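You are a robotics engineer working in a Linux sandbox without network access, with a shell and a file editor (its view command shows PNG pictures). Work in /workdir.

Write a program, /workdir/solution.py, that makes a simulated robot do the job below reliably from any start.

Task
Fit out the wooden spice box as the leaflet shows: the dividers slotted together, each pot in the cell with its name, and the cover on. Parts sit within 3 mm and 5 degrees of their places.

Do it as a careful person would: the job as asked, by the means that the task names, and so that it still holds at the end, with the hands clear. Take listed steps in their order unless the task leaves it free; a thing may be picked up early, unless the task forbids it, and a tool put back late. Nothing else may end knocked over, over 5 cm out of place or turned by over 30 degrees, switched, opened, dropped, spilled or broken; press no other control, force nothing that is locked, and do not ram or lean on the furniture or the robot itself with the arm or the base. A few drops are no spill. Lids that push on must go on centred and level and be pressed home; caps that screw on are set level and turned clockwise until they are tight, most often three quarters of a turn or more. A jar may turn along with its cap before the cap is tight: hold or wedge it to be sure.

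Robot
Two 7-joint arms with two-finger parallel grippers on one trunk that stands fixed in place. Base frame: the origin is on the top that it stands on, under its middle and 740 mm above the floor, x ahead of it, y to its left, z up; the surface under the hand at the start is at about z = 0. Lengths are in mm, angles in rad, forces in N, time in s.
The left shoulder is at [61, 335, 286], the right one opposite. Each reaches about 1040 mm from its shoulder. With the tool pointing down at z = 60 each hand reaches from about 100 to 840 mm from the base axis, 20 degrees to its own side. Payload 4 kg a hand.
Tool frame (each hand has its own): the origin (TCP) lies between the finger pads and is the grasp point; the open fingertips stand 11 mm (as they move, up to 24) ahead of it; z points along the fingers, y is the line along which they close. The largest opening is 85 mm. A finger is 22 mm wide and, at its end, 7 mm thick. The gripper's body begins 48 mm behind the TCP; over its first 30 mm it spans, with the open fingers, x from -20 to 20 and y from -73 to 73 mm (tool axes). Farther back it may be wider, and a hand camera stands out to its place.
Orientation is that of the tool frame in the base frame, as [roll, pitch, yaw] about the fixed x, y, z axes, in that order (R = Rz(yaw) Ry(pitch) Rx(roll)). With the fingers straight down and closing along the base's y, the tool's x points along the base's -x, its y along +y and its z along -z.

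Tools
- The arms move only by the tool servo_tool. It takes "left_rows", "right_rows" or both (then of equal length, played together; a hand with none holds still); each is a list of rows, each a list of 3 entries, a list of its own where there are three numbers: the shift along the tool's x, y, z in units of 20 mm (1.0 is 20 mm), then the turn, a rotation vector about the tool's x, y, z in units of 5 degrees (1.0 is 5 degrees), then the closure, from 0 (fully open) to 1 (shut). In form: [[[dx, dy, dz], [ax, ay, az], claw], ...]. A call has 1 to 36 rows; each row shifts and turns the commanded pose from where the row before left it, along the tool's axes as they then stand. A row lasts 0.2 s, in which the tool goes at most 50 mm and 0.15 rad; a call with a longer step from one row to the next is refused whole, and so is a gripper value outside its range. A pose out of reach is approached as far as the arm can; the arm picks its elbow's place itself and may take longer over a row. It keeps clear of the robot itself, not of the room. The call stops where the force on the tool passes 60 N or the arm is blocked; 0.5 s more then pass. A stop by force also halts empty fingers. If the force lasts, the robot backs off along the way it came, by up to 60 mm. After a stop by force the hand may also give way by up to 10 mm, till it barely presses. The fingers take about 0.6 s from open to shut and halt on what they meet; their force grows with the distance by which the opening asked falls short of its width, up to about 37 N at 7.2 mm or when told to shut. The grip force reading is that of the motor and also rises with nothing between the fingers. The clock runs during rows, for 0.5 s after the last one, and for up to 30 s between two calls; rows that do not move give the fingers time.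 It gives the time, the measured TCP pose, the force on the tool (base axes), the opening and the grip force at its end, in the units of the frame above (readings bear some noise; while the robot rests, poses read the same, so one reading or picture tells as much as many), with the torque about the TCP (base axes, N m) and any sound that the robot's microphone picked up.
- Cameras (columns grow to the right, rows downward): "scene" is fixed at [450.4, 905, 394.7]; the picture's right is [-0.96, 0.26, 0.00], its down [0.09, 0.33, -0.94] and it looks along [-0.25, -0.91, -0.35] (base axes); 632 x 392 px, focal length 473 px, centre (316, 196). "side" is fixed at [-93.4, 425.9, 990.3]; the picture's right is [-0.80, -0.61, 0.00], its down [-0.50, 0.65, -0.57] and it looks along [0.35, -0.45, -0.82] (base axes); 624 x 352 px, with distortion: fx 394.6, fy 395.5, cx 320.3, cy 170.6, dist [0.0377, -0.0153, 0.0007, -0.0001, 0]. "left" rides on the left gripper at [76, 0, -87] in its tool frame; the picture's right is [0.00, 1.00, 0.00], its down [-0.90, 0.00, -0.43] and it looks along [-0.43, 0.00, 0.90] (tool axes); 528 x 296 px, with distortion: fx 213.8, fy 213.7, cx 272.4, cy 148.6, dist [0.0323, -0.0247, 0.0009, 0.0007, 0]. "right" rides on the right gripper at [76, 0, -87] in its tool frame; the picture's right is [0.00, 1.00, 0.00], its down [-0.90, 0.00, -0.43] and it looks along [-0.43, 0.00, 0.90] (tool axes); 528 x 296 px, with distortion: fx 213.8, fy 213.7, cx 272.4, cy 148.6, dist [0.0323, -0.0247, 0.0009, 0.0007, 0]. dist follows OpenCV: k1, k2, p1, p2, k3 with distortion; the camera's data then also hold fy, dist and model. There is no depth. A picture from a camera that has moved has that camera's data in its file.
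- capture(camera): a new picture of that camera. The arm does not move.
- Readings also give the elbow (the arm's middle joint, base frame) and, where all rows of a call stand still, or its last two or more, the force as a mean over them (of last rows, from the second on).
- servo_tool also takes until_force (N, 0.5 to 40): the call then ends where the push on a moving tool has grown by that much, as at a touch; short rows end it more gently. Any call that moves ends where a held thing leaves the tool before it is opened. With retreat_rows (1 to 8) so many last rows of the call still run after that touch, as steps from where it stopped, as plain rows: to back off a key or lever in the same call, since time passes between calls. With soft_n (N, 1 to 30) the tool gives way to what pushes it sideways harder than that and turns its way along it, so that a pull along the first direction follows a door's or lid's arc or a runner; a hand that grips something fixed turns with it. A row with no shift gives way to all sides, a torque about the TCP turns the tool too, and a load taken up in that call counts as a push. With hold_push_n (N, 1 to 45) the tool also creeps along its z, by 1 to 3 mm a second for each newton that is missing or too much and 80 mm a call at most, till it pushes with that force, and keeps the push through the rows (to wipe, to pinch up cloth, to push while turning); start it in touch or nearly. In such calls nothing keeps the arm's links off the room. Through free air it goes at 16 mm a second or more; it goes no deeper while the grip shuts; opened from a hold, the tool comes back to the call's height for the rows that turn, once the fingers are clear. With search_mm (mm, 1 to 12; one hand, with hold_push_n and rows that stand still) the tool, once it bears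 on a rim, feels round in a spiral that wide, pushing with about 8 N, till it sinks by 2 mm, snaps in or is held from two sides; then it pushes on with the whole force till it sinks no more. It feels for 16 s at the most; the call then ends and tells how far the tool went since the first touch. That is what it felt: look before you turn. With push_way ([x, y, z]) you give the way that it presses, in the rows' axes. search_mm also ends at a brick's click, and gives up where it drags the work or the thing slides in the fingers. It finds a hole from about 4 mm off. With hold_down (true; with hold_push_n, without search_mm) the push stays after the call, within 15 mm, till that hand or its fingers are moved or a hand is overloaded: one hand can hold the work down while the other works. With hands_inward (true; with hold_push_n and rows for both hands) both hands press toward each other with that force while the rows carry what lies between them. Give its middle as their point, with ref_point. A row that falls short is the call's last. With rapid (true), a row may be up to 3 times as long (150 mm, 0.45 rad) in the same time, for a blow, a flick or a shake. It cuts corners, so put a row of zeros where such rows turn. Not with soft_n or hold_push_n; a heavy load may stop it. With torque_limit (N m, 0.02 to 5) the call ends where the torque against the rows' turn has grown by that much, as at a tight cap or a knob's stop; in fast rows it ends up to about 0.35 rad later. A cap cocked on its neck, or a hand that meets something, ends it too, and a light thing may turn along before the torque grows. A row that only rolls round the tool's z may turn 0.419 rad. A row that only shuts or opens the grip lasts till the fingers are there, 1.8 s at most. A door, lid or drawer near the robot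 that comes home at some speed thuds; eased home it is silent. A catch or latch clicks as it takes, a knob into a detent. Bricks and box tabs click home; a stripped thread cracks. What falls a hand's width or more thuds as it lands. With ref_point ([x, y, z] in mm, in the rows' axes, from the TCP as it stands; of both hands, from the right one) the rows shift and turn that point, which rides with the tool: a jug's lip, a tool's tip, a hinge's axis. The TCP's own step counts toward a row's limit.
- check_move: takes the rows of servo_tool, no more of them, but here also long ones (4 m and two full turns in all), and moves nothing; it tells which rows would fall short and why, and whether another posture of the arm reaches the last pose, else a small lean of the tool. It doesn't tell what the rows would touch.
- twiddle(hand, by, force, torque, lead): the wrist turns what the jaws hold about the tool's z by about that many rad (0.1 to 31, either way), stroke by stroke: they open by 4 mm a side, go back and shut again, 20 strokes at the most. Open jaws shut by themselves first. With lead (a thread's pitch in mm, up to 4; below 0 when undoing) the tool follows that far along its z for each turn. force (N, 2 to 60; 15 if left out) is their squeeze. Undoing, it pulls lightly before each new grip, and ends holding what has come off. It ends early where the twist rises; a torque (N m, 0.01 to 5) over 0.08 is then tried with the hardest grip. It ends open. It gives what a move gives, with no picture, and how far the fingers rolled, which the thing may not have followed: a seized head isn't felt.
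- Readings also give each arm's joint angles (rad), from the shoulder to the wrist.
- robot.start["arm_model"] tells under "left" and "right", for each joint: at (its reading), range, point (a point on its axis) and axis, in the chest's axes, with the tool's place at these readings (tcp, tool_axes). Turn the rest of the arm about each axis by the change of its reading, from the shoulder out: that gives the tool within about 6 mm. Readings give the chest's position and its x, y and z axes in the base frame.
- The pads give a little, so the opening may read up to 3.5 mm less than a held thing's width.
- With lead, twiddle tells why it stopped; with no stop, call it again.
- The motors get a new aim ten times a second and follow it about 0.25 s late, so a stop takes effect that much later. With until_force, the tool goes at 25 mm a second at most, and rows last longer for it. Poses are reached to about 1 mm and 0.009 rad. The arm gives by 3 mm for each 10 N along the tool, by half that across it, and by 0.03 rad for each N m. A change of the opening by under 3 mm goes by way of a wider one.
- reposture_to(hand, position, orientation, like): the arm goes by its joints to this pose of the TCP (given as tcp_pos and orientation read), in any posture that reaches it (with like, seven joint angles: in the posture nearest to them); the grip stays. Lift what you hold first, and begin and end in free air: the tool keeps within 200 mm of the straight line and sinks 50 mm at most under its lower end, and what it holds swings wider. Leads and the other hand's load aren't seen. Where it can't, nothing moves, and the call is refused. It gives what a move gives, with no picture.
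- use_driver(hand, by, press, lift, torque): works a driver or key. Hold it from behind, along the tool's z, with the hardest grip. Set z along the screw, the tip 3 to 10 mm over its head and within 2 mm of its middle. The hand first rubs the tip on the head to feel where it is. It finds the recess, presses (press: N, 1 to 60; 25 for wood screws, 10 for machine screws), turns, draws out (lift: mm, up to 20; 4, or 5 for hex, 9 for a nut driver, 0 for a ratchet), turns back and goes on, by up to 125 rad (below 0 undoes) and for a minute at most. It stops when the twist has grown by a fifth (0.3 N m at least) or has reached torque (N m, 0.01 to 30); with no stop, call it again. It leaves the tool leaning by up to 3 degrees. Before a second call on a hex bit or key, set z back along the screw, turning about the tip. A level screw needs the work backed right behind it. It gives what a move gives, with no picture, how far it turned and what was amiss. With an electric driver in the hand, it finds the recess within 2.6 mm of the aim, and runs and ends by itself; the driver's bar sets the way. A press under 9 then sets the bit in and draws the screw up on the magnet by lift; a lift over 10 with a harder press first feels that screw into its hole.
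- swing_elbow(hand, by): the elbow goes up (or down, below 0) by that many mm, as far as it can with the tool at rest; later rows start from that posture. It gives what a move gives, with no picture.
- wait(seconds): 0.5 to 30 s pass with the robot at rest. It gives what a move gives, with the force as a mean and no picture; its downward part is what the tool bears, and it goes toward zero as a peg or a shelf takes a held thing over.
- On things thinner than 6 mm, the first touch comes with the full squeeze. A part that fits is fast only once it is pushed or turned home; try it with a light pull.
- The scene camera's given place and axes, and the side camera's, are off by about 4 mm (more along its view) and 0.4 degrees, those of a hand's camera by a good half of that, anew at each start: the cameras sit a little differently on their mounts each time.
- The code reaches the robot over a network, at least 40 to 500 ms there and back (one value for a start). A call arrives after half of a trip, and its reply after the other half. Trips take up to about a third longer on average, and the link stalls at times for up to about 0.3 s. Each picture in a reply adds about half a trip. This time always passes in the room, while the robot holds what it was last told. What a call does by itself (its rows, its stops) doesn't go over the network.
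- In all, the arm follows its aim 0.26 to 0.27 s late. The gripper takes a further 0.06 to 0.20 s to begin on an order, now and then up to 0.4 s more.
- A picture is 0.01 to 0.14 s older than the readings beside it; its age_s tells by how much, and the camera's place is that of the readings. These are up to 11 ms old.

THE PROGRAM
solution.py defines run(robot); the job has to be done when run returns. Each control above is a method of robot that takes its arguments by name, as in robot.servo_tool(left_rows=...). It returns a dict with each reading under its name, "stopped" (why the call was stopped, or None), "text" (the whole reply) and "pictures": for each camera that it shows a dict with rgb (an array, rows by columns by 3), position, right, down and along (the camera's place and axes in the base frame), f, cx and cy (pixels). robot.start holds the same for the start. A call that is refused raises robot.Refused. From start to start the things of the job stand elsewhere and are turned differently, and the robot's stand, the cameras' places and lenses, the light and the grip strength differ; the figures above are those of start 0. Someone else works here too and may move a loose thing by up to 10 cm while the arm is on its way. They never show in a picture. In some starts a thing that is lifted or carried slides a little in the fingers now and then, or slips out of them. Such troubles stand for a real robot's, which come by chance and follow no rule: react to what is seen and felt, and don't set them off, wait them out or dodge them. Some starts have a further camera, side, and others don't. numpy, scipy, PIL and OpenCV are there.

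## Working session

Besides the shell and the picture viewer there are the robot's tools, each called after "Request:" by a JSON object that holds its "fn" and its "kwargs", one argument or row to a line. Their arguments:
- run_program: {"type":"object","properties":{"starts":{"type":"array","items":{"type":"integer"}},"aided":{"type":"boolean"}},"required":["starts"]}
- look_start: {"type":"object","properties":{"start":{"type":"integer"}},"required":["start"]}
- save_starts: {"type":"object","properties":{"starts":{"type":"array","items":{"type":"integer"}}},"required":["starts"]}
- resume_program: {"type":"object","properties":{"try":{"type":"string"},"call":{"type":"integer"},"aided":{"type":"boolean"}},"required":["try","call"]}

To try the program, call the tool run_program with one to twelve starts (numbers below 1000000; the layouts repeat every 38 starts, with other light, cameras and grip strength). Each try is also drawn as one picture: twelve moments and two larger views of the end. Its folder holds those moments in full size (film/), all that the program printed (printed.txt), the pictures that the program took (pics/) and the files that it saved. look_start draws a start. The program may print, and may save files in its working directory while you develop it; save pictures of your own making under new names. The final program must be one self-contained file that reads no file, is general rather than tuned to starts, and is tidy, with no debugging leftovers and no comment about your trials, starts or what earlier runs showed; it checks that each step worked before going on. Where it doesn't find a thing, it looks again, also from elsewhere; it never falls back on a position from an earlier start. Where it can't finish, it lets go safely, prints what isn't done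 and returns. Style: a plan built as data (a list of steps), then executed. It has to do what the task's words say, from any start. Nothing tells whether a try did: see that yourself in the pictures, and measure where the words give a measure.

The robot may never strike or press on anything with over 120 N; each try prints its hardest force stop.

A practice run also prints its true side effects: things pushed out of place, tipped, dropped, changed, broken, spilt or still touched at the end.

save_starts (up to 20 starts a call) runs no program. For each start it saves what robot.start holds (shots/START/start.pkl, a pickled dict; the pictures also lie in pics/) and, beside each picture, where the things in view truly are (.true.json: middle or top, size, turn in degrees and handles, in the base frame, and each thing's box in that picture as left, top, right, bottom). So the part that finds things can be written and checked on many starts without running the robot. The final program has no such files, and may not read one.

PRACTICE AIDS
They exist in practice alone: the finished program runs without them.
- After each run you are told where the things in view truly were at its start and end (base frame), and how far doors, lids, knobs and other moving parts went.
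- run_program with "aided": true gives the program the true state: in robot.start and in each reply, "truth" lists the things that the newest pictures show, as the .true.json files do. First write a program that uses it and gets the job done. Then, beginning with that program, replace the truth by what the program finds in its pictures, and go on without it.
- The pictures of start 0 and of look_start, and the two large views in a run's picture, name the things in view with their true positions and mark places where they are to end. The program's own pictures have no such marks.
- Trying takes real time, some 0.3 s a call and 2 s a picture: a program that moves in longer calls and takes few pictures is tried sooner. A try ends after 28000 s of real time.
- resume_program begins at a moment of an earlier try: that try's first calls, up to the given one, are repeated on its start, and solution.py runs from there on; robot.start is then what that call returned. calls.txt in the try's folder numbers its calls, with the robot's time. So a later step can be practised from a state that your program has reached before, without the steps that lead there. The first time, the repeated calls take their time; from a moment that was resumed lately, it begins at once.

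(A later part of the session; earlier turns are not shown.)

```bash
cd /workdir; cat src/b_shapes.py src/c_sight.py
```

```text
# ---------------------------------------------------------------------------------------------
# Shapes: what the cameras should see, and what the hands must not hit
# ---------------------------------------------------------------------------------------------
MATERIALS = ["table", "board", "walnut", "beech", "paper", "brass", *CELLS]


def cuboid(material, x, y, z):
    return MATERIALS.index(material), False, np.array([x, y, z], float)


def disc(material, radius, z, x=0.0, y=0.0):
    return MATERIALS.index(material), True, np.array([(x - radius, x + radius), (y - radius, y + radius), z])


def frame(material, outer, inner, z):
    """Four cuboids round a rectangular opening."""
    return ([cuboid(material, (-outer[0], outer[0]), sorted((s * inner[1], s * outer[1])), z) for s in (-1, 1)]
            + [cuboid(material, sorted((s * inner[0], s * outer[0])), (-inner[1], inner[1]), z) for s in (-1, 1)])


class Shape:
    """Cuboids and upright cylinders, square to the shape's own axes."""

    def __init__(self, solids):
        self.material, self.round, spans = map(np.array, zip(*solids))
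        self.middle, self.half = spans.mean(-1), np.ptp(spans, axis=-1) / 2
        self.low, self.high = spans[..., 0].min(0), spans[..., 1].max(0)
        points, tangents = [], []
        for middle, half, is_round in zip(self.middle, self.half, self.round):
            if is_round:
                angles = np.linspace(0, 2 * np.pi, 40, endpoint=False)
                for end in (-1, 1)[int(half[2] < 1):]:
                    points += [middle + half * [np.cos(a), np.sin(a), end] for a in angles]
                    tangents += [[-np.sin(a), np.cos(a), 0] for a in angles]
                continue
            for axis, ends in itertools.product(range(3), grid([-1, 1], [-1, 1])):
                count = max(int(half[axis] / 2), 2)
                shares = (np.arange(count) + 0.5) * 2 / count - 1
                points += [middle + half * np.insert(ends * 1.0, axis, share) for share in shares]
                tangents += [np.eye(3)[axis]] * count
        self.points, self.tangents = np.array(points), np.array(tangents)

    def edges(self, eye):
        """Points and directions of all edges, with the cylinders' outlines as seen from eye."""
        points, tangents = [self.points], [self.tangents]
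        for middle, half in zip(self.middle[self.round], self.half[self.round]):
            out = (eye - middle)[:2]
            count = int(half[2] / 1.5)
            if count and np.hypot(*out) > half[0]:
                sides = np.arctan2(out[1], out[0]) + np.arccos(half[0] / np.hypot(*out)) * np.array([-1, 1])
                angle, share = grid(sides, (np.arange(count) + 0.5) * 2 / count - 1).T
                points.append(middle + half * np.c_[np.cos(angle), np.sin(angle), share])
                tangents.append(np.tile([0.0, 0.0, 1.0], (2 * count, 1)))
        return np.vstack(points), np.vstack(tangents)

    def cast(self, eye, rays):
        """Where rays from eye first meet the shape: distance in ray lengths, material, flat faces' normal."""
        start = (eye - self.middle)[:, None]
        rays = np.where(np.abs(rays) < 1e-9, 1e-9, rays)
        centre, spread = -start / rays, self.half[:, None] / np.abs(rays)
        across = (rays[:, :2] ** 2).sum(-1)
        nearest = -(start[self.round, :, :2] * rays[:, :2]).sum(-1) / across
        chord = nearest ** 2 - ((start[self.round, :, :2] ** 2).sum(-1) - self.half[self.round, :1] ** 2) / across
        centre[self.round, :, :2] = nearest[..., None]
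        spread[self.round, :, :2] = (np.sign(chord) * np.sqrt(np.abs(chord)))[..., None]
        enter = (centre - spread).max(-1)
        enter[(enter > (centre + spread).min(-1)) | (enter < 0)] = np.inf
        solid, each = enter.argmin(0), np.arange(len(rays))
        normal = -np.eye(3)[(centre - spread)[solid, each].argmax(-1)] * np.sign(rays)
        normal[self.round[solid], :2] = 0
        return enter[solid, each], self.material[solid], normal

    def distance(self, points):
        """How far points lie from the shape; far ones are measured from the cuboid round it."""
        def beyond(over):
            return np.linalg.norm(np.maximum(over, 0), axis=-1) + np.minimum(over.max(-1), 0)
        rough = beyond(np.maximum(self.low - points, points - self.high))
        offset = points[rough < 70][:, None] - self.middle
        over = np.abs(offset) - self.half
        over[:, self.round, 0] = np.linalg.norm(offset[:, self.round, :2], axis=-1) - self.half[self.round, 0]
        over[:, self.round, 1] = -np.inf
        rough[rough < 70] = beyond(over).min(-1)
        return rough


def pot_solids(name, x=0.0, y=0.0, z=0.0):
    neck, top = z + POT_HEIGHT - LID_HEIGHT, z + POT_HEIGHT
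    return [disc(name, JAR_RADIUS, (z, neck), x, y), disc("brass", POT_RADIUS, (neck, top), x, y),
            disc(name, WINDOW_RADIUS, (top, top + 0.1), x, y)]


def box_solids():
    solids = frame("walnut", BOX_OUTER, BOX_INNER, (0, SHOULDER_Z))
    solids += frame("walnut", BOX_LIP, BOX_INNER, (SHOULDER_Z, LIP_Z))
    long, wide = BOX_INNER
    solids.append(cuboid("paper", (-long, long), (-wide, wide), (0, FLOOR_Z)))
    solids += [disc(name, DOT_RADIUS, (FLOOR_Z, FLOOR_Z + 0.05), x, y + DOT_OFFSET)
               for name, (x, y) in CELLS.items() if name != "salt"]
    for end, side in grid([-1, 1], [-1, 1]):
        beside = np.sort(side * np.array([2.5, 6.5]))
        solids.append(cuboid("beech", sorted((end * (long - 5), end * long)), beside, (FLOOR_Z, GUIDE_Z)))
        solids += [cuboid("beech", x + beside, sorted((end * (wide - 5), end * wide)), (FLOOR_Z, GUIDE_Z))
                   for x in (-CROSSING, CROSSING)]
    return solids


def divider_shape(half, notches, edge):
    """A strip with notches at these x, cut from its upper edge (1) or its lower one (-1)."""
    thick, cuts = (-DIVIDER_THICKNESS / 2, DIVIDER_THICKNESS / 2), [x + s * NOTCH / 2 for x in notches for s in (-1, 1)]
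    whole, notched = (sorted((0, side * DIVIDER_HEIGHT / 2)) for side in (-edge, edge))
    return Shape([cuboid("beech", (-half, half), thick, whole)]
                 + [cuboid("beech", x, thick, notched) for x in np.reshape([-half, *cuts, half], (-1, 2))])


def cover_shape():
    top = (COVER_HEIGHT - 5, COVER_HEIGHT)
    return Shape(frame("walnut", BOX_OUTER, COVER_INNER, (0, top[0]))
                 + frame("walnut", COVER_TOP, COVER_WINDOW, top)
                 + [cuboid("walnut", (-COVER_WINDOW[0], COVER_WINDOW[0]), (-COVER_BAR, COVER_BAR), top),
                    disc("brass", 7.5, (COVER_HEIGHT, KNOB_FOOT)),
                    disc("brass", KNOB_RADIUS, (KNOB_FOOT, KNOB_TOP))])


SHAPES = {"box": Shape(box_solids()), "cover": cover_shape(),
          "long": divider_shape(DIVIDER_HALF["long"], (-CROSSING, CROSSING), 1),
          "short": divider_shape(DIVIDER_HALF["short"], (0,), -1),
          "leaflet": Shape([cuboid("paper", (-LEAFLET_HALF, LEAFLET_HALF), (0, 2), (0, LEAFLET_SLOPE))]),
          "stand": Shape([cuboid("paper", (-LEAFLET_HALF, LEAFLET_HALF), (z * np.tan(LEAFLET_LEAN), 200), (0, z))
                          for z in (40, 120, 200)]),
          **{name: Shape(pot_solids(name)) for name in CELLS}}


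class Thing:
    def __init__(self, kind, pose):
        self.kind, self.pose, self.shape = kind, pose, SHAPES[kind]

    @property
    def middle(self):
        return carry(self.pose, (self.shape.low + self.shape.high) / 2)

    @property
    def corners(self):
        """The eight corners round each of its solids."""
        return carry(self.pose, self.shape.middle[:, None] + self.shape.half[:, None] * grid(*[(-1, 1)] * 3))

    def distance(self, points):
        return self.shape.distance(carry(inverse(self.pose), points))


def cast(things, eye, rays):
    """Distance, material, upward share of the normal and thing's number for each ray; -1 is no thing."""
    depth, material = np.full(len(rays), np.inf), np.zeros(len(rays), int)
    upward, owner = np.ones(len(rays)), np.full(len(rays), -1)
    for number, thing in enumerate(things):
        start, ways = carry(inverse(thing.pose), eye), rays @ thing.pose[:3, :3]
        low, high = thing.shape.low, thing.shape.high
        miss = np.linalg.norm(np.cross(unit(ways), (low + high) / 2 - start), axis=-1)
        near = np.flatnonzero(miss < np.linalg.norm(high - low) / 2)
        if len(near):
            far, stuff, normal = thing.shape.cast(start, ways[near])
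            first = far < depth[near]
            near = near[first]
            depth[near], material[near], owner[near] = far[first], stuff[first], number
            upward[near] = normal[first] @ thing.pose[2, :3]
    return depth, material, upward, owner


# ---------------------------------------------------------------------------------------------
# Pictures
# ---------------------------------------------------------------------------------------------
def fingertip(gap):
    """How far the fingertips stand ahead of the TCP at this opening."""
    return float(np.interp(gap, [0, 25, 50, 70, 85], [23.8, 22.8, 19.8, 15.5, 11.0]))


def finger_outlines(gap):
    """Corners round the fingers and their links, in the tool frame."""
    parts = ([(12, -1, 1), (12, 8, 1), (12, -1, -38), (12, 16, -38)],
             [(14, 0, -36), (14, 20, -34), (20, -8, -55), (20, 42, -50), (20, 42, -75), (20, -8, -75)])
    return [[(face * x, side * (gap / 2 + out), fingertip(gap) + z) for x, out, z in part for face in (-1, 1)]
            for part in parts for side in (-1, 1)]


HAND_OUTLINES = [grid(x, y, z) for x, y, z in (([-25, 25], [-45, 45], [-48, -90]), ([-50, 50], [-50, 50], [-85, -300]),
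                                               ([40, 110], [-25, 25], [-75, -130]))]


def tones(rgb):
    """Warmth, greenness and brightness of colours, on a log scale."""
    red, green, blue = np.moveaxis(np.log(rgb + 12.0), -1, 0)
    return np.stack([red - blue, green - (red + blue) / 2, np.log((rgb.mean(-1) + 12.0) / 140)], -1)


# Against a grey table: least and most warmth, the greenness at each, its spread, least and most brightness.
PALETTE = {"table": (-0.06, 0.05, 0.0, 0.0, 0.025, -0.8, 0.3),
           "board": (0.06, 0.16, -0.005, -0.01, 0.022, -1.6, -0.4),
           "walnut": (0.4, 0.85, -0.06, -0.065, 0.035, -1.4, -0.2),
           "beech": (0.45, 0.85, 0.02, 0.025, 0.028, -1.2, 0.25),
           "paper": (0.2, 0.35, -0.005, 0.005, 0.025, -0.25, 0.8),
           "brass": (0.6, 1.4, 0.13, 0.29, 0.06, -0.9, 0.4),
           "turmeric": (1.1, 2.8, 0.2, 0.85, 0.12, -0.6, 0.2),
           "chilli": (0.5, 1.9, -0.2, -0.47, 0.08, -0.9, -0.1),
           "cardamom": (0.3, 0.8, 0.13, 0.36, 0.05, -0.9, 0.1),
           "salt": (0.15, 0.26, -0.02, -0.025, 0.02, -0.4, 0.8),
           "mustard": (0.25, 0.45, -0.045, -0.06, 0.03, -1.7, -0.5),
           "cumin": (0.5, 1.05, 0.02, 0.12, 0.035, -0.9, -0.2)}
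TONE_RANGES = np.array([PALETTE[name] for name in MATERIALS], np.float32)


def likeness(tone, material):
    """From 0 to 1, how well tones suit a material, given by name or by numbers."""
    number = MATERIALS.index(material) if isinstance(material, str) else material
    cold, warm, green_cold, green_warm, spread, dark, light = np.moveaxis(TONE_RANGES[number], -1, 0)
    warmth, green, bright = np.moveaxis(tone, -1, 0)
    nearest = np.clip(warmth, cold, warm)
    off = (((warmth - nearest) / (0.025 + 0.15 * np.abs(nearest))) ** 2
           + ((green - green_cold - (green_warm - green_cold) * (nearest - cold) / (warm - cold)) / spread) ** 2
           + ((bright - np.clip(bright, dark, light)) / 0.15) ** 2)
    return np.exp(-off / 2)


def background(tone):
    return np.maximum(likeness(tone, "table"), likeness(tone, "board"))


class Eye:
    """What is learnt about one hand's camera: how it really sits, and its colour cast."""

    def __init__(self):
        self.correction, self.calibrated = np.eye(4), False
        self.mounts, self.casts = [], []

    @property
    def mount(self):
        """The camera's nominal place on the tool, with the noise of the readings averaged out."""
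        return self.mounts[0] @ twist(np.mean([untwist(inverse(self.mounts[0]) @ m) for m in self.mounts], 0))


class View:
    def __init__(self, picture, eye, tool, gap):
        self.eye = eye
        axes = np.array([picture["right"], picture["down"], picture["along"]]).T
        self.given = shift(*picture["position"])
        self.given[:3, :3] = Rotation.from_matrix(axes).as_matrix()
        eye.mounts.append(inverse(tool) @ self.given)
        self.focal = np.array([picture["f"], picture.get("fy", picture["f"])])
        self.centre = np.array([picture["cx"], picture["cy"]])
        self.lens = picture.get("dist", [0.0] * 5)
        self.free = np.ones(picture["rgb"].shape[:2], np.uint8)
        self.hide([carry(self.tool, corners) for corners in finger_outlines(gap)])
        self.rgb = self.balanced(picture["rgb"].astype(np.float32))
        self.known, self.images = 0.0, {}

    @property
    def camera(self):
        return self.given @ self.eye.correction

    @property
    def origin(self):
        return self.camera[:3, 3]

    @property
    def tool(self):
        """The tool's pose, finer than the arm reads it."""
        return self.given @ inverse(self.eye.mount)

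    def outline(self, solids):
        """The pixels at the picture's rim, and behind or next to some convex solids, each given by its corners."""
        mask = np.zeros_like(self.free)
        for corners in solids:
            between = np.linspace(corners[:, None], corners[None], 12).reshape(-1, 3)
            pixels, depth = self.project(between, limit=1.7)
            if depth.max() > 10:
                cv2.fillConvexPoly(mask, cv2.convexHull(pixels[depth > 10].round().astype(np.int32)), 1)
        return cv2.dilate(mask, np.ones((5, 5), np.uint8), borderValue=1)

    def hide(self, solids):
        self.free = self.free & (1 - self.outline(solids))

    def beside(self, things):
        """This view with the colours that some things account for taken as ground, and without the leaflet."""
        view, tone = copy.copy(self), tones(self.rgb)
        view.images = {}
        for thing in things:
            if thing.kind == "leaflet":
                view.hide(thing.corners)
                continue
            for number in np.unique(thing.shape.material):
                outline = self.outline(thing.corners[thing.shape.material == number])
                view.known = np.maximum(view.known, outline * likeness(tone, number))
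        return view

    def balanced(self, rgb):
        """The picture scaled so that the table, which is the bluest large area, is mid grey."""
        smooth = cv2.blur(rgb, (5, 5))[self.free > 0]
        smooth = smooth[(smooth.min(-1) > 0.6 * np.median(smooth)) & (smooth.max(-1) < 252)]
        warmth = np.log(smooth[:, 0] / smooth[:, 2])
        self.eye.casts.append(np.percentile(warmth, 5))
        bluest = max(np.median(self.eye.casts), np.percentile(warmth, 0.5))
        return rgb * (128 / np.median(smooth[warmth < bluest + 0.04], axis=0)).astype(np.float32)

    def looks_like(self, material):
        """An image of how well each pixel suits a material; "ground" and "stuff" are each other's opposites."""
        if material not in self.images:
            tone = tones(self.rgb)
            if material in ("ground", "stuff"):
                like = np.abs(np.maximum(background(tone), self.known) - (material == "stuff"))
            else:
                like = likeness(tone, material)
                like -= 0.8 * np.minimum(like, self.known)
            self.images[material] = cv2.GaussianBlur(like.astype(np.float32), (0, 0), 0.7)
        return self.images[material]

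    def project(self, points, limit=1.6):
        """Pixels of points in the base frame, and their depths."""
        local = carry(inverse(self.camera), points)
        x, y = np.moveaxis(local[..., :2] / np.maximum(local[..., 2:], 1.0), -1, 0)
        k1, k2, p1, p2, k3 = self.lens
        r2 = np.minimum(x * x + y * y, limit ** 2)
        scale = 1 + r2 * (k1 + r2 * (k2 + r2 * k3))
        bent = np.stack([x * scale + 2 * p1 * x * y + p2 * (r2 + 2 * x * x),
                         y * scale + p1 * (r2 + 2 * y * y) + 2 * p2 * x * y], -1)
        return bent * self.focal + self.centre, local[..., 2]

    def sample(self, image, points):
        """An image's values at points in the base frame, and whether each point is in the picture."""
        pixels, depth = self.project(points)
        pixels = np.where(depth[..., None] > 20, pixels, -9).astype(np.float32)
        rows = pixels.reshape(-1, pixels.shape[-2], 2)
        values = cv2.remap(image, rows, None, cv2.INTER_LINEAR, borderMode=cv2.BORDER_REPLICATE)
        seen = cv2.remap(self.free, rows, None, cv2.INTER_NEAREST) > 0
        return values.reshape(depth.shape + image.shape[2:]), seen.reshape(depth.shape)


# ---------------------------------------------------------------------------------------------
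# Fitting a shape's edges to pictures
# ---------------------------------------------------------------------------------------------
ON_TABLE = np.array([30, 30, 0.02, 1e-4, 1e-4, 0.3])         # how far each of the six ways may give
FIXED = np.array([4, 4, 4, 0.02, 0.02, 0.02]) / 1000
PROPPED = np.array([30, 30, 8, 0.08, 0.08, 0.3])
ANYHOW = np.array([30, 30, 30, 0.3, 0.3, 0.3])
MOUNT_ERROR = np.array([2.5, 2.5, 4.0, 0.005, 0.005, 0.005])


def find_edges(view, thing, others, reach):
    """Look across each visible edge of a thing, by up to reach pixels, for the edge in the picture.

    Gives the edges' points, the directions across them in pixels per mm, the misses in pixels,
    and weights, which are zero where no fitting edge shows.
    """
    eye = view.origin
    points, tangents = thing.shape.edges(carry(inverse(thing.pose), eye))
    points, tangents = carry(thing.pose, points), tangents @ thing.pose[:3, :3].T
    seen = view.sample(view.free, points)[1]
    points, across = points[seen], unit(np.cross(tangents[seen], points[seen] - eye))
    if not seen.any():
        return points, across, np.zeros(0), np.zeros(0)
    pixels = view.project(points)[0]
    along = unit(view.project(points + 0.1 * tangents[seen])[0] - pixels)
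    moved = view.project(points + 0.1 * across)[0] - pixels
    scale = 10 * np.abs(along[:, 0] * moved[:, 1] - along[:, 1] * moved[:, 0]) + 1e-6
    pixel = across / scale[:, None]
    rays = points + np.array([-2, -0.05, 0.05, 2])[:, None, None] * pixel - eye
    depth, material, upward, owner = (a.reshape(4, -1) for a in cast([thing, *others], eye, rays.reshape(-1, 3)))
    face = material * 2 + (upward > 0.7)
    front = depth[1:3].min(0)
    keep = ((np.abs(front - 1) * np.linalg.norm(rays[1], axis=-1) < 2.5) & (face[1] != face[2])
            & (face[0] == face[1]) & (face[2] == face[3]) & (owner[1:3] == 0).any(0))
    if not keep.any():
        return points[keep], across[keep], np.zeros(0), np.zeros(0)
    points, pixel, material, upward = points[keep], pixel[keep], material[1:3, keep], upward[1:3, keep]
    steps = np.arange(-reach - 3, reach + 3.1, 0.5)
    rgb, seen = view.sample(view.rgb, points[:, None] + steps[:, None] * pixel[:, None])
    slope = 2 * gaussian_filter1d(rgb, 1.4, axis=1, order=1)
    strength = np.linalg.norm(slope, axis=-1)
    tone = tones(rgb)
    like = likeness(tone[None], material[..., None])
    like = np.where(material[..., None] == 0, 1 - like[::-1], like)
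    suits = (0.2 + np.roll(like[0], 4, 1)) * (0.2 + np.roll(like[1], -4, 1)) / 1.44
    shaded = (material[0] == material[1])[:, None]
    suits *= np.where(shaded, 0.5 * (slope.sum(-1) * (upward[1] - upward[0])[:, None] > 0), 1)
    peak = (strength >= np.roll(strength, 1, 1)) & (strength >= np.roll(strength, -1, 1)) & (np.abs(steps) <= reach)
    worth = suits * strength / (strength + 15) * (peak & seen & np.roll(seen, 4, 1) & np.roll(seen, -4, 1))
    best = (worth * np.exp(-0.5 * (steps / reach) ** 2)).argmax(1).clip(1, len(steps) - 2)
    each = np.arange(len(best))
    before, top, after = (strength[each, best + k] for k in (-1, 0, 1))
    miss = steps[best] + 0.25 * ((after - before) / (2 * top - before - after + 1e-6)).clip(-1, 1)
    return points, (across * scale[:, None])[keep], miss, worth[each, best] * (top > 3)


def fit(thing, views, others=(), freedom=ON_TABLE, reaches=(6, 4, 2.5, 2), axes=None, calibrate=None):
    """Move a thing till its edges lie on those in the views; with calibrate, correct that eye too.

    The freedom counts along axes, by default the base frame's in the thing's middle. Gives the
    share of the thing's visible edges that were found in place.
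    """
    start = axes = shift(*thing.middle) if axes is None else axes
    offset, found = inverse(axes) @ thing.pose, 0.0
    for reach in reaches:
        slopes, misses, weights = [], [], []
        for view in views:
            points, across, miss, weight = find_edges(view, thing, others, reach)
            slope = [np.c_[across @ pose[:3, :3], np.cross(points - pose[:3, 3], across) @ pose[:3, :3]]
                     for pose in (axes, view.camera)]
            slopes.append(np.c_[slope[0], -slope[1] * (view.eye is calibrate)])
            misses.append(miss)
            weights.append(weight)
        slope, miss, weight = np.vstack(slopes), np.concatenate(misses), np.concatenate(weights)
        if len(miss) < 12:
            return 0.0
        drift = np.r_[untwist(inverse(start) @ axes), untwist(calibrate.correction if calibrate else np.eye(4))]
        stiffness, step = 1 / np.r_[freedom, MOUNT_ERROR] ** 2, np.zeros(12)
        for width in reach * np.array([0.8, 0.5, 0.35, 0.25, 0.25]):
            trust = weight / (1 + ((miss - slope @ step) / width) ** 2) ** 2
            step = np.linalg.solve((slope.T * trust) @ slope + np.diag(stiffness),
                                   (slope.T * trust) @ miss - stiffness * drift)
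        axes = axes @ twist(step[:6])
        thing.pose = axes @ offset
        if calibrate:
            calibrate.correction = calibrate.correction @ twist(step[6:])
        found = np.mean((np.abs(miss - slope @ step) < 1) & (weight > 0.06))
    return found
```

```bash
cd /workdir; cat src/d_search.py
```

```text
# ---------------------------------------------------------------------------------------------
# Searching: a pattern is a list of (material, points) that is slid over the table
# ---------------------------------------------------------------------------------------------
UNSEEN = 0.25                                   # what a place counts for where no picture shows it
SKY = np.array([0.0, 0.0, 1e4])


class Chart:
    """What some views show of a square grid of places round a centre, at any height."""

    def __init__(self, views, centre, half, cell):
        self.views, self.cell, self.maps = views, cell, {}
        self.xs, self.ys = (c + np.arange(-h, h + cell / 2, cell) for c, h in zip(centre, np.broadcast_to(half, 2)))
        self.places = grid(self.xs, self.ys).reshape(len(self.xs), len(self.ys), 2)

    def map(self, material, z):
        """How much each place at about this height looks like a material; nearer views count more."""
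        z = round(z / self.cell / 1.5) * self.cell * 1.5
        if (material, z) not in self.maps:
            points = np.dstack([self.places, np.full(self.places.shape[:2], z)])
            total, weights = np.full(points.shape[:2], 1e-3 * UNSEEN), 1e-3
            for view in self.views:
                like, seen = view.sample(view.looks_like(material), points)
                weight = seen * 300 ** 2 / ((points - view.origin) ** 2).sum(-1)
                total, weights = total + weight * like, weights + weight
            self.maps[material, z] = (total / weights).astype(np.float32)
        return self.maps[material, z]

    def mean(self, material, points):
        """For each place, the mean of a map over points given from that place."""
        steps = np.round(points[:, :2] / self.cell).astype(int)
        rim, (rows, columns) = np.abs(steps).max() + 1, self.places.shape[:2]
        total, padded = np.zeros((rows, columns), np.float32), {}
        for (i, j), z in zip(steps + rim, points[:, 2]):
            plain = self.map(material, z)
            if id(plain) not in padded:
                padded[id(plain)] = np.pad(plain, rim, constant_values=UNSEEN)
            total += padded[id(plain)][i:i + rows, j:j + columns]
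        return total / len(points)

    def score(self, pattern):
        """From 0 to 1 for each place; a pattern scores well only where all of its parts show."""
        return np.exp(np.mean([np.log(self.mean(*part) + 0.03) for part in pattern], 0))

    def best(self, pattern, yaws, rest=shift()):
        """The best score of a pattern that rests like this at any of these yaws, and the pose that has it."""
        found = []
        for yaw in yaws:
            score = self.score([(material, carry(turn(z=yaw) @ rest, points)) for material, points in pattern])
            found.append((score.max(), flat(*self.places.reshape(-1, 2)[score.argmax()], 0, yaw) @ rest))
        return best_of(found)


def pattern_of(thing, eye=SKY, count=40, margin=(16, 22)):
    """Some points of each material that a thing shows to an eye, and of the ground round it."""
    corners = thing.corners.reshape(-1, 3)
    low, high = corners.min(0) - 25, corners.max(0) + 25
    xs, ys = np.arange(low[0], high[0], 1.5), np.arange(low[1], high[1], 1.5)
    level = grid(xs, ys, [(low[2] + high[2]) / 2])
    depth, material, _, owner = cast([thing], eye, level - eye)
    points = np.where(owner[:, None] < 0, level, eye + np.minimum(depth, 9)[:, None] * (level - eye))
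    outside = 1.5 * cv2.distanceTransform((owner < 0).reshape(len(xs), -1).astype(np.uint8), cv2.DIST_L2, 3).ravel()
    parts = [("ground", (outside > margin[0]) & (outside < margin[1]))]
    for number in np.unique(material[owner >= 0]):
        area = ((material == number) & (owner >= 0)).reshape(len(xs), -1).astype(np.uint8)
        inside = cv2.distanceTransform(area, cv2.DIST_L2, 3).ravel()
        parts.append((MATERIALS[number], inside >= min(0.5 * inside.max(), 4)))
    pick = np.random.default_rng(0).permutation
    return [(name, points[pick(np.flatnonzero(where))[:count]]) for name, where in parts if where.sum() > 30]


def divider_pattern(half):
    """A divider's middle line and the ground round it, which show alike whether it stands or lies."""
    along = np.linspace(6 - half, half - 6, 12)
    parts = [("beech", grid(along, [0], [-5, 5])), ("ground", grid(along, [-22, 22], [0]))]
    for end in (-1, 1):
        parts.append(("beech", grid(end * (half - np.array([5, 12])), [0], [-5, 5])))
        parts.append(("ground", grid(end * (half + np.array([8, 16])), [0], [-8, 8])))
    return parts


EMPTY_BOX = [part for part in pattern_of(Thing("box", shift())) if part[0] != "beech"]
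PATTERNS = {"box": [part for part in EMPTY_BOX if part[0] in ("ground", "walnut")],
            "cover": pattern_of(Thing("cover", shift())),
            **{kind: divider_pattern(half) for kind, half in DIVIDER_HALF.items()}}


def leaflet_pattern():
    """The foot of the leaflet, in a frame in the middle of its front edge, with y pointing back."""
    along, slope = np.linspace(-200, 200, 15), np.tan(LEAFLET_LEAN)
    parts = [("paper", grid(along, [6], [6 / slope])), ("ground", grid(along, [-10], [0]))]
    for end in (-1, 1):
        parts.append(("stuff", np.array([(end * x, slope * z, z) for x in (195, 203) for z in (8, 25, 45)])))
        parts.append(("ground", grid(end * np.array([220, 228]), [0, 8, 16], [0])))
    return parts


def walls(chart, foot):
    """The walls where the table ends behind the leaflet and to its right."""
    ground = cv2.erode((chart.map("ground", 0) > 0.8).astype(np.uint8), np.ones((5, 5), np.uint8))
    places = np.c_[chart.places[ground > 0], np.zeros(ground.sum())]
    places = places[(places - foot[:3, 3]) @ foot[:3, 1] < 330]
    ways = [(foot @ turn(z=angle))[:3, 1] for angle in np.arange(-8, 8.1, 0.5) * DEG]
    back = min(ways, key=lambda way: np.percentile(places @ way, 99.9) - np.mean(places @ way))
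    return [(way, np.percentile(places @ way, 99.9)) for way in (back, np.cross(back, [0, 0, 1]))]


def agreement(thing, view, others, centre):
    """By how many square mm, as far off as centre, the colours suit the other things better with this one added."""
    corners = carry(inverse(view.camera), thing.corners).reshape(-1, 3)
    depth = carry(inverse(view.camera), centre)[2]
    spots = (corners[:, :2] * depth / np.maximum(corners[:, 2:], 20)).clip(-1.3 * depth, 1.3 * depth)
    points = carry(view.camera, grid(*[np.arange(axis.min(), axis.max() + 1, 1.5) for axis in spots.T], [depth]))
    _, material, _, owner = cast([thing, *others], view.origin, points - view.origin)
    points, material = points[owner == 0], material[owner == 0]
    if not len(points):
        return 0.0
    rgb, seen = view.sample(view.rgb, points)
    tone, both = tones(rgb), np.stack([material, cast(others, view.origin, points - view.origin)[1]])
    suits = np.where(both == 0, background(tone), (1 - background(tone) + likeness(tone, both)) / 2)
    return (seen * (suits[0] - suits[1])).sum() * 1.5 ** 2


def merit(thing, share, views, others, centre):
    """What speaks for a fitted pose: its colours, and the share of its edges that were found."""
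    return np.mean([agreement(thing, view, others, centre) for view in views]) + 500 * share


def fallen_poses(thing, chart):
    """Rough poses at which a chart may show the box, the cover or a divider, the likeliest first."""
    yaws, rests = np.arange(0, 180, 4) * DEG, [shift(z=z) for z in (4, 20, 36, 56)]
    if thing.kind == "box":
        yaws, rests = yaw_of(thing.pose) + np.arange(-60, 61, 4) * DEG, [shift()]
    elif thing.kind in DIVIDER_HALF:
        rests = [shift(z=z) @ turn(y=np.arcsin(rise / DIVIDER_HALF[thing.kind]))
                 for z, rise in grid((3, 14, 26, 38), (0, 11, -11, 23, -23)) if abs(rise) < z]
    return [pose for _, pose in sorted((chart.best(PATTERNS[thing.kind], yaws, rest) for rest in rests),
                                       key=lambda entry: -entry[0])]


def fit_fallen(kind, guesses, views, others):
    """The share of edges found and the pose that fits the views best from some rough poses, tipped every way."""
    if kind in DIVIDER_HALF:
        tips = [turn(x=roll * DEG) for roll in range(0, 360, 45)]
    else:
        tips = [turn(x=x * DEG, y=y * DEG) for x, y in ((0, 0), (15, 0), (-15, 0), (0, 12), (0, -12))]
    found = []
    for guess, tip in itertools.product(guesses, tips[:1] if kind == "box" else tips):
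        thing = Thing(kind, guess @ tip)
        share = fit(thing, views, others, ON_TABLE if kind == "box" else ANYHOW, (14, 9, 6, 4, 2.5, 2))
        found.append((merit(thing, share, views, others, guesses[0][:3, 3]), share, thing.pose))
    _, share, pose = best_of(found)
    askew = wrap(4 * np.arctan2(pose[2, 1], pose[2, 2])) / 4
    if kind in DIVIDER_HALF and abs(askew) < 20 * DEG:          # its roll shows poorly: it stands or lies flat
        pose = pose @ turn(x=-askew)
    return share, pose


# ---------------------------------------------------------------------------------------------
# Pots, which may stand, lean or lie
# ---------------------------------------------------------------------------------------------
LEGIBLE = 0.55                                  # how clearly a name has to show on a lid


def ring(radius, z, count=16):
    angles = np.arange(count) * 2 * np.pi / count
    return np.c_[radius * np.cos(angles), radius * np.sin(angles), np.full(count, z)]


ANY_POT = [("stuff", np.vstack([ring(8, 30, 4), ring(17, 30, 8)])), ("stuff", ring(12, 42, 8)),
           ("brass", np.vstack([ring(22, 45), ring(22, 33), ring(12, 45, 8)])),
           ("ground", ring(42, 30)), ("ground", ring(48, 30))]


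def pot_places(chart, taken=(), rises=(0,)):
    """Places that look like a pot, raised by any of so much, and are not taken by things; the likeliest first."""
    score = np.max([chart.score([(material, points + [0, 0, rise]) for material, points in ANY_POT])
                    * (chart.mean("stuff", ring(10, 30 + rise)) > 0.5) for rise in rises], 0)
    peaks = (score == maximum_filter(score, int(44 / chart.cell))) & (score > 0.4)
    places = chart.places[peaks][np.argsort(-score[peaks])]
    for thing in taken:
        local = carry(inverse(thing.pose), np.c_[places, np.full(len(places), thing.middle[2])])
        places = places[np.maximum(thing.shape.low - local, local - thing.shape.high).max(-1) > 8]
    return places


def spice_scores(pose, views):
    """For each spice, the share of a pot at this pose that has its colour; glare passes for salt."""
    shares = []
    for view in views:
        points = dict(pattern_of(Thing("salt", pose), view.origin, count=200)).get("salt", pose[None, :3, 3])
        rgb, seen = view.sample(view.rgb, points)
        if seen.mean() > 0.5:
            shares.append([likeness(tones(rgb[seen]), name).mean() * (0.4 if name == "salt" else 1) for name in CELLS])
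    return dict(zip(CELLS, np.mean(shares or [np.zeros(len(CELLS))], 0)))


def foot_of(pot):
    """The height of a pot's lowest point."""
    tilt = tilt_of(pot.pose)
    return pot.middle[2] - POT_RADIUS * np.sin(tilt) - POT_HEIGHT / 2 * abs(np.cos(tilt))


def resting(pot, eye, grounds):
    """Poses much like the pot's, along the same line of sight, in which it stands or lies flat."""
    lying = abs(pot.pose[2, 2]) < 0.7
    axis = unit(pot.pose[:3, 2] * ([1, 1, 0] if lying else [0, 0, 1]))
    if axis @ pot.pose[:3, 2] < np.cos(12 * DEG):
        return []
    righted = turn(*Rotation.align_vectors([axis], [pot.pose[:3, 2]])[0].as_rotvec()) @ shift(*-pot.middle) @ pot.pose
    sight, height = (pot.middle - eye) / (pot.middle - eye)[2], POT_RADIUS if lying else POT_HEIGHT / 2
    return [shift(*eye + sight * (ground + height - eye[2])) @ righted for ground in grounds]


def fit_pot(name, guesses, views, others, reaches=(10, 7, 4, 2.5, 2)):
    """From some guessed poses, how surely the views show a pot, and where.

    One view tells little of its distance, so then it is expected to rest on something.
    """
    first, found = Thing(name, guesses[0]), []
    boxed = any(t.kind == "box" and (np.abs(carry(inverse(t.pose), first.middle))[:2] < BOX_INNER).all() for t in others)
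    grounds = [foot_of(first)] if foot_of(first) > BOARD_Z + 6 else [FLOOR_Z] if boxed else [0, BOARD_Z]

    def attempt(pose, freedom, bonus):
        pot = Thing(name, pose)
        share = fit(pot, views, others, freedom, reaches)
        adrift = abs(foot_of(pot) - np.clip(foot_of(pot), min(grounds), max(grounds))) * (len(views) == 1)
        found.append((merit(pot, share, views, others, first.middle) + bonus - 25 * adrift, share, pot))

    for pose in guesses:
        attempt(pose, ANYHOW, 0)
    for start in (first, best_of(found)[2]):
        for pose in resting(start, views[0].origin, grounds):
            attempt(pose, ON_TABLE, 70)
    _, share, pot = best_of(found)
    for fitted in (pot.pose, pot.pose @ shift(z=POT_HEIGHT) @ DOWN):            # glare may hide which end is the lid
        clearness, pose = best_of(read_label(name, fitted, view) for view in views)
        if clearness > LEGIBLE:
            return max(share, clearness), shift(*(fitted - pose)[:3, 3] * (0.5 if share > 0.5 else 0)) @ pose
    return share, pot.pose


def find_pot(views, place, others, name=None, heights=(30,)):
    """How surely the views show a pot near a place, with its middle at about one of these heights, and where."""
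    charts = [Chart([view.beside(others)], place, 64, 2.0) for view in views]
    near, guesses = np.linalg.norm(charts[0].places - place, axis=-1) < 24, []
    tilts = {0: 1, 20: 8, 50: 8, 90: 16, **({135: 8, 180: 1} if name else {})}  # each with so many bearings
    for height, (tilt, count) in itertools.product(heights, tilts.items()):
        for way in np.arange(count) * 2 * np.pi / count:
            pose, score = flat(0, 0, height, way) @ turn(y=tilt * DEG) @ shift(z=-POT_HEIGHT / 2), near
            for view, chart in zip(views, charts):
                pattern = pattern_of(Thing("salt", pose), view.origin - [*place, 0], margin=(3, 7))
                score = score * chart.score([("stuff" if part == "salt" else part, points) for part, points in pattern])
            guesses.append((score.max(), shift(*charts[0].places.reshape(-1, 2)[score.argmax()]) @ pose))
    likeliest = [pose for _, pose in sorted(guesses, key=lambda guess: -guess[0])[:5]]
    scores = spice_scores(likeliest[0], views)
    return fit_pot(name or max(scores, key=scores.get), [guesses[0][1], *likeliest], views, others)


def fine_detail(image):
    return image - cv2.GaussianBlur(image, (0, 0), 2.5)


def label_image(name):
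    """The middle of a lid at two pixels a mm: a white label with the name in black."""
    ink = np.zeros((120, 800), np.uint8)
    cv2.putText(ink, name.upper(), (20, 90), cv2.FONT_HERSHEY_SIMPLEX, 2.5, 255, 10)
    x, y, width, height = cv2.boundingRect(ink)
    size = 2 * np.round(5 * np.array(LETTERING[name])).astype(int)
    ink = cv2.resize(ink[y:y + height, x:x + width], size, interpolation=cv2.INTER_AREA)
    label = 1 - np.pad(ink, [[(114 - size[1]) // 2] * 2, [(364 - size[0]) // 2] * 2]) / np.float32(255)
    lid = np.pad(label, [[23, 23], [18, 18]], constant_values=0.9 if name == "salt" else 0.4)
    lid = cv2.GaussianBlur(cv2.resize(lid, (80, 32), interpolation=cv2.INTER_AREA), (0, 0), 1.1)
    return fine_detail(lid)[2:-2, 4:-4]


def read_label(name, pose, view, reach=3):
    """How clearly a name shows on a lid, and the pot's pose turned and shifted by up to reach to suit it."""
    if unit(view.origin - carry(pose, [0, 0, POT_HEIGHT])) @ pose[:3, 2] < 0.35:
        return 0.0, pose
    half = int(2 * reach) + 42
    axis = (np.arange(2 * half) - half + 0.5) / 2
    points = carry(pose, grid(-axis, axis, [POT_HEIGHT])[:, [1, 0, 2]]).reshape(2 * half, 2 * half, 3)
    lid, label = fine_detail(np.log(view.sample(view.rgb, points)[0][..., 1] + 25)), label_image(name)
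    margins = (np.array(lid.shape) - label.shape) // 2 - int(2 * reach)

    def match(angle):
        turned = cv2.warpAffine(lid, cv2.getRotationMatrix2D((half - 0.5, half - 0.5), -angle, 1), lid.shape)
        scores = cv2.matchTemplate(turned[margins[0]:-margins[0], margins[1]:-margins[1]], label, cv2.TM_CCOEFF_NORMED)
        _, score, _, (column, row) = cv2.minMaxLoc(scores)
        return score, angle, (column - int(2 * reach)) / 2, (int(2 * reach) - row) / 2

    rough = max(map(match, np.arange(0.0, 360, 3)))[1]
    score, angle, x, y = max(map(match, rough + np.arange(-2, 2.1, 0.5)))
    return score, pose @ turn(z=angle * DEG) @ shift(x, y)
```

```bash
cd /workdir; cat src/e_arm.py
```

```text
# ---------------------------------------------------------------------------------------------
# Room to move: solids measured against a hand made of balls
# ---------------------------------------------------------------------------------------------
def capsule(start, end, radius):
    """The distance function of a rod with round ends."""
    start, along = np.array(start, float), np.subtract(end, start)

    def distance(points):
        share = np.clip((points - start) @ along / (along @ along), 0, 1)
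        return np.linalg.norm(points - start - share[..., None] * along, axis=-1) - radius
    return distance


def wall(normal, offset):
    return lambda points: offset - points @ np.array(normal, float)


def hand_balls(gap):
    """Fingers, links, body, camera and wrist as rows of x, y, z, radius, margins included."""
    tip = fingertip(gap)
    balls = [(x, side * (gap / 2 + r), tip - back, r)
             for side in (-1, 1) for x in (-7.5, 0, 7.5)
             for back, r in ((4, 4), (10, 4.5), (17, 5.5), (25, 7), (34, 9))]
    balls += [(0, side * (gap / 2 + out), z, 24)
              for side in (-1, 1) for out, z in ((10, -42), (14, -60), (0, -75))]
    balls += [(0, 0, -70, 26), (0, 0, -105, 48), (0, 0, -145, 58), (0, 0, -200, 56),
              (0, 0, -255, 56), (0, 0, -310, 64)]
    balls += [(84, 0, -100, 34), (55, 0, -125, 34), (-45, 0, -130, 32),
              (55, -25, -175, 34), (55, 25, -175, 34)]
    return np.array(balls, float)


# ---------------------------------------------------------------------------------------------
# An arm
# ---------------------------------------------------------------------------------------------
OPEN = 85.0
ROW_MM, ROW_RAD, MAX_ROWS = 45.0, 0.14, 34
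GRID_MM, GRID_RAD = 1.0, 0.5 * DEG              # the finest steps that the arm takes
SAFE_Z = 85.0                                   # nothing loose on the table is higher
HIGH_Z = 330.0                                  # from here up, an arm may change its posture
CAMERA_AT = np.array([76.0, 0.0, -87.0])
HOMES = {"left": pointing_down((300, 100, 430), 90 * DEG), "right": pointing_down((350, -524, 430), 90 * DEG)}


class Arm:
    def __init__(self, robot, side):
        self.robot, self.side = robot, side
        self.reading = robot.start
        self.opening = OPEN
        self.load = self.width = None           # balls round what is held, in the tool frame, and how wide it is
        self.eye = Eye()
        model = robot.start["arm_model"][side]
        points = np.vstack([model["point"], model["tcp"]]) + robot.start["chest position"]
        self.shoulder = np.r_[points[0, :2], points[1, 2]]
        links = np.diff(points[[1, 3, 5, 7]], axis=0)
        self.upper, self.fore, self.hand = np.linalg.norm(links, axis=1)
        self.signs = np.ones(7)
        self.signs[::2] = np.sign((np.array(model["axis"])[::2] * np.vstack([[0, 0, 1], links])).sum(1))

    # -- readings --
    @property
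    def pose(self):
        pose = shift(*self.reading[self.side + "_tcp_pos"])
        pose[:3, :3] = Rotation.from_euler("xyz", self.reading[self.side + "_orientation"]).as_matrix()
        return pose

    @property
    def gap(self):
        return self.reading[self.side + "_finger_gap"]

    @property
    def force(self):
        return np.array(self.reading[self.side + "_ft_force"])

    @property
    def angles(self):
        return np.array(self.reading[self.side + "_joint angles"])

    @property
    def wound(self):
        """Whether the shoulder or the wrist has turned over, or the roll is at its end."""
        return min(self.angles[[1, 5]]) < -0.3 or (np.abs(self.angles[[2, 4, 6]]) > [1.25, 1.9, 2.98]).any()

    def holds(self, width):
        return 0.4 < self.gap / width < 1.8

    def solids(self, pose=None, margin=0):
        """This arm, as it stands or at a pose, as something that the other one has to keep away from."""
        elbow = self.reading[self.side + "_elbow"] if pose is None else self.elbow(self.wrist(pose))
        pose = self.pose if pose is None else pose
        return [capsule(start, end, radius + margin) for start, end, radius in (
            (self.shoulder, elbow, 65), (elbow, self.wrist(pose), 65), (self.wrist(pose), carry(pose, [0, 0, -40]), 80),
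            (carry(pose, CAMERA_AT), carry(pose, [0, 0, -150]), 45))]

    # -- kinematics, with the elbow up --
    def wrist(self, pose):
        return pose[..., :3, 3] - self.hand * pose[..., :3, 2]

    def bearing(self, point):
        return np.arctan2(point[..., 1] - self.shoulder[1], point[..., 0] - self.shoulder[0])

    def bend(self, wrist):
        """Shoulder and elbow angles that bring the wrist to these points."""
        out = wrist - self.shoulder
        span = np.linalg.norm(out, axis=-1)
        elbow = np.arccos(np.clip((span ** 2 - self.upper ** 2 - self.fore ** 2)
                                  / (2 * self.upper * self.fore), -1, 1))
        lift = np.arccos(out[..., 2] / span) - np.arctan2(self.fore * np.sin(elbow),
                                                          self.upper + self.fore * np.cos(elbow))
        return lift, elbow

    def elbow(self, wrist):
        lift = self.bend(wrist)[0][..., None]
        outward = unit((wrist - self.shoulder) * [1, 1, 0])
        return self.shoulder + self.upper * (np.sin(lift) * outward + np.cos(lift) * [0, 0, 1])

    def wrist_angles(self, poses):
        """The forearm's turn, the fold between it and the tool, and the tool's roll."""
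        wrist = self.wrist(poses)
        ahead, aside = unit(wrist - self.elbow(wrist)), unit(np.cross([0, 0, 1], wrist - self.shoulder))
        rest = np.stack([np.cross(aside, ahead), aside, ahead], -2) @ poses[..., :3, :3]
        return (np.arctan2(rest[..., 1, 2], rest[..., 0, 2]), np.arccos(np.clip(rest[..., 2, 2], -1, 1)),
                np.arctan2(-rest[..., 2, 1], rest[..., 2, 0]))

    def roll(self, poses):
        """The tool's roll from the middle of its range, counted as a turn about the upward vertical."""
        return -self.wrist_angles(poses)[2]

    def joints(self, pose):
        wrist = self.wrist(pose)
        lift, elbow = self.bend(wrist)
        return self.signs * [self.bearing(wrist), lift, 0, elbow, *self.wrist_angles(pose)]

    def reaches(self, poses, spare=0.0):
        """Which of these poses keep the joints short of their ends and the wrist bent, with so much to spare."""
        wrist = self.wrist(poses)
        elbow, (forearm, fold, roll) = self.bend(wrist)[1], self.wrist_angles(poses)
        return ((elbow > 0.35 + spare) & (elbow < 2.5 - spare / 3) & (fold > 0.2 + spare / 2) & (fold < 1.98 - spare)
                & (np.abs(self.bearing(wrist)) < 2.0 - spare) & (np.abs(forearm) < 1.7 - 2 * spare)
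                & (np.abs(roll) < 2.95 - 2.5 * spare))

    @property
    def balls(self):
        return np.vstack([hand_balls(self.gap), self.load]) if self.width else hand_balls(self.gap)

    def room(self, poses, solids, balls):
        """The least clearance from the solids of these balls and the forearm at each pose."""
        centres = np.einsum("nij,kj->nki", poses[:, :3, :3], balls[:, :3]) + poses[:, None, :3, 3]
        wrist = self.wrist(poses)
        forearm = [wrist + share * (self.elbow(wrist) - wrist) for share in (0.3, 0.65, 1.0)]
        centres = np.concatenate([centres, np.stack(forearm, 1)], 1)
        radii = np.r_[balls[:, 3], 60, 60, 70]
        return np.min([(solid(centres) - radii).min(1) for solid in solids], axis=0)

    def costs(self, stations, solids, gap, least=0.0):
        """How awkward it is to pass each column of these poses; infinite without the least room."""
        costs = np.full(len(stations[0]), np.inf)
        able = np.all([self.reaches(poses, 0.12) for poses in stations], 0)
        room = np.full(len(costs), np.inf)
        for poses in stations:
            if able.any():
                room[able] = np.minimum(room[able], self.room(poses[able], solids, hand_balls(gap)))
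                able &= room > least
        poses = stations[0][able]
        lean, elbow = np.arccos(np.clip(-poses[:, 2, 2], -1, 1)), self.bend(self.wrist(poses))[1]
        _, fold, roll = self.wrist_angles(poses)
        costs[able] = (8 * lean + 0.1 * roll ** 2 + np.interp(room[able], [-10, 0, 10], [20, 1.5, 0])
                       + 3 * np.maximum(np.abs(elbow - 1.5) - 0.7, 0) + 3 * np.maximum(0.45 - fold, 0))
        return costs

    # -- paths --
    def sweep(self, start, end, round_base):
        """Poses from start to end, straight or round the arm's base, turning the way the wrist can."""
        ends = []
        for pose in (start, end):
            wrist, (yaw, swing) = self.wrist(pose), yaw_and_swing(pose)
            bearing = self.bearing(wrist)
            place = [bearing, np.hypot(*(wrist - self.shoulder)[:2]), pose[2, 3]] if round_base else pose[:3, 3]
            rough = bearing + np.pi + self.roll(pose)
            ends.append(np.r_[place, rough + wrap(yaw - rough), swing])
        poses = []
        for state in np.linspace(*ends, 25):
            pose = flat(*state[:4]) @ DOWN @ turn(*state[4:])
            if round_base:
                pose[:2, 3] = (self.shoulder[:2] + self.hand * pose[:2, 2]
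                               + state[1] * np.array([np.cos(state[0]), np.sin(state[0])]))
            poses.append(pose)
        return poses

    def route(self, start, end, solids):
        """The lowest clear path between two poses that passes over all loose things, or None."""
        balls = self.balls
        ends = self.room(np.array([start, end]), solids, balls)
        lowest = np.array([(carry(pose, balls[:, :3])[:, 2] - balls[:, 3]).min() for pose in (start, end)])
        for height in SAFE_Z + np.array([0, 30, 70, 120, 180, 250]):
            rise, fall = np.maximum(height - lowest, 0)
            for round_base in (False, True):
                poses = np.array([shift(z=z) @ start for z in np.linspace(0, rise, 8)]
                                 + self.sweep(shift(z=rise) @ start, shift(z=fall) @ end, round_base)
                                 + [shift(z=z) @ end for z in np.linspace(fall, 0, 8)])
                away = np.linalg.norm(poses[:, None, :3, 3] - [start[:3, 3], end[:3, 3]], axis=-1)
                needed = np.minimum(12, (ends - 1 + 0.15 * np.maximum(away - 40, 0)).min(1))
                if (self.room(poses, solids, balls) >= needed).all() and self.reaches(poses[away.min(1) > 25]).all():
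                    return poses
        return None

    def detour(self, start, end, solids):
        """A clear path by way of a pose in free air, or None."""
        rng = np.random.default_rng(0)
        choices = self.sweep(start, end, True)[::12] + [pointing_down(pose[:3, 3], heading(pose)) for pose in (start, end)]
        for spread, near in zip(np.linspace(20, 200, 100), itertools.cycle(choices)):
            via = shift(*rng.normal(0, spread, 2), max(190 - near[2, 3], 0) + rng.uniform(0, 80)) @ near
            if self.costs([via[None]], solids, self.gap)[0] < np.inf:
                legs = self.route(start, via, solids), self.route(via, end, solids)
                if legs[0] is not None and legs[1] is not None:
                    return np.concatenate(legs)
        return None

    # -- moves --
    def rows(self, steps):
        claw = float(np.clip(1 - self.opening / OPEN, 0, 1))
        return [[(step[:3] / 20).tolist(), (step[3:] / (5 * DEG)).tolist(), claw] for step in steps]

    def send(self, steps, **options):
        """Play steps given in the tool's axes; return why the call was stopped, if it was."""
        self.reading = self.robot.servo_tool(**{self.side + "_rows": self.rows(steps)}, **options)
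        if self.width and not self.holds(self.width):
            raise Dropped
        return self.reading["stopped"]

    @staticmethod
    def paced(poses, speed):
        """Steps along the poses that keep within a row's limits and start and end gently."""
        parts = np.array([untwist(inverse(a) @ b) for a, b in zip(poses, poses[1:])])
        effort = np.r_[0, np.cumsum(1e-9 + np.maximum(np.linalg.norm(parts[:, :3], axis=1) / ROW_MM,
                                                      np.linalg.norm(parts[:, 3:], axis=1) / ROW_RAD))]
        count = int(np.ceil(effort[-1] / speed)) + 1
        pace = np.minimum(np.minimum(np.arange(count), np.arange(count)[::-1]) + 1, 2)
        marks = [poses[0]]
        for at in np.cumsum(pace) / pace.sum() * effort[-1]:
            k = min(np.searchsorted(effort, at) - 1, len(parts) - 1)
            marks.append(poses[k] @ twist(parts[k] * (at - effort[k]) / (effort[k + 1] - effort[k])))
        return [untwist(inverse(a) @ b) for a, b in zip(marks, marks[1:])]

    def follow(self, poses, speed=1.0):
        steps = self.paced(poses, speed) + [np.zeros(6)]
        for first in range(0, len(steps), MAX_ROWS):
            stopped = self.send(steps[first:first + MAX_ROWS])
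            if stopped:
                raise Trouble(f"the {self.side} arm was stopped: {stopped}")

    def at(self, pose, mm=8.0, angle=2.5 * DEG):
        return alike(pose, self.pose, mm, angle)

    def go(self, pose, solids):
        """Travel through free air to a pose, and see that the arm gets there in its usual posture."""
        for attempt in range(3):
            if self.pose[2, 3] > HIGH_Z and abs(self.angles[2]) > 0.3:
                self.straighten(self.pose)
            poses = self.route(self.pose, pose, solids)
            if poses is None:
                poses = self.detour(self.pose, pose, solids)
            if poses is None:
                raise Trouble(f"the {self.side} arm has no clear way")
            self.follow(poses, 0.8 if self.width else 1.0)
            sag = self.elbow(self.wrist(self.pose))[2] - self.reading[self.side + "_elbow"][2]
            if sag > 45 and self.angles[1] > 0:
                self.reading = self.robot.swing_elbow(hand=self.side, by=float(sag))
            if self.at(pose) and (attempt or not self.wound):
                return
            if self.wound:
                self.go_home()
        raise Trouble(f"the {self.side} arm fell short")

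    def go_home(self):
        """From any posture: straight up, in toward the shoulder, and by the joints to the arm's home."""
        start = self.pose
        raised = shift(z=max(HIGH_Z - start[2, 3], 0)) @ start
        out = raised[:2, 3] - self.shoulder[:2]
        self.follow([start, raised, shift(*-unit(out) * max(np.hypot(*out) - 350, 0), 380 - raised[2, 3]) @ raised])
        self.straighten(HOMES[self.side])

    def slide(self, pose, speed=0.6):
        """Go straight to a nearby pose."""
        self.follow([self.pose, pose], speed)

    def step(self, way, rotation=(0, 0, 0), rows=1, rest=1, **options):
        """Shift and turn the tool, along the base's axes, in equal rows; then stand still for some."""
        into = self.pose[:3, :3].T
        return self.send([np.r_[into @ way, into @ rotation] / rows] * rows + [np.zeros(6)] * rest, **options)

    def feel(self, way, force):
        """Go gently by a shift and a turn in the tool's axes; say whether something was met."""
        rows = min(int(np.linalg.norm(way[:3]) / 4) + 1, MAX_ROWS)
        return bool(self.send([way / rows] * rows + [np.zeros(6)], until_force=force))

    def straighten(self, pose):
        """Go by the joints to a pose in free air, with the elbow up and the wrist unwound."""
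        self.reading = self.robot.reposture_to(
            hand=self.side, position=pose[:3, 3].tolist(), like=self.joints(pose).tolist(),
            orientation=Rotation.from_matrix(pose[:3, :3]).as_euler("xyz").tolist())

    def set_opening(self, opening):
        self.opening = opening
        self.send([np.zeros(6)])

    def release(self, opening):
        self.load = self.width = None
        self.set_opening(opening)

    def look(self):
        return View(self.robot.capture(camera=self.side)["pictures"][self.side], self.eye, self.pose, self.gap)
```

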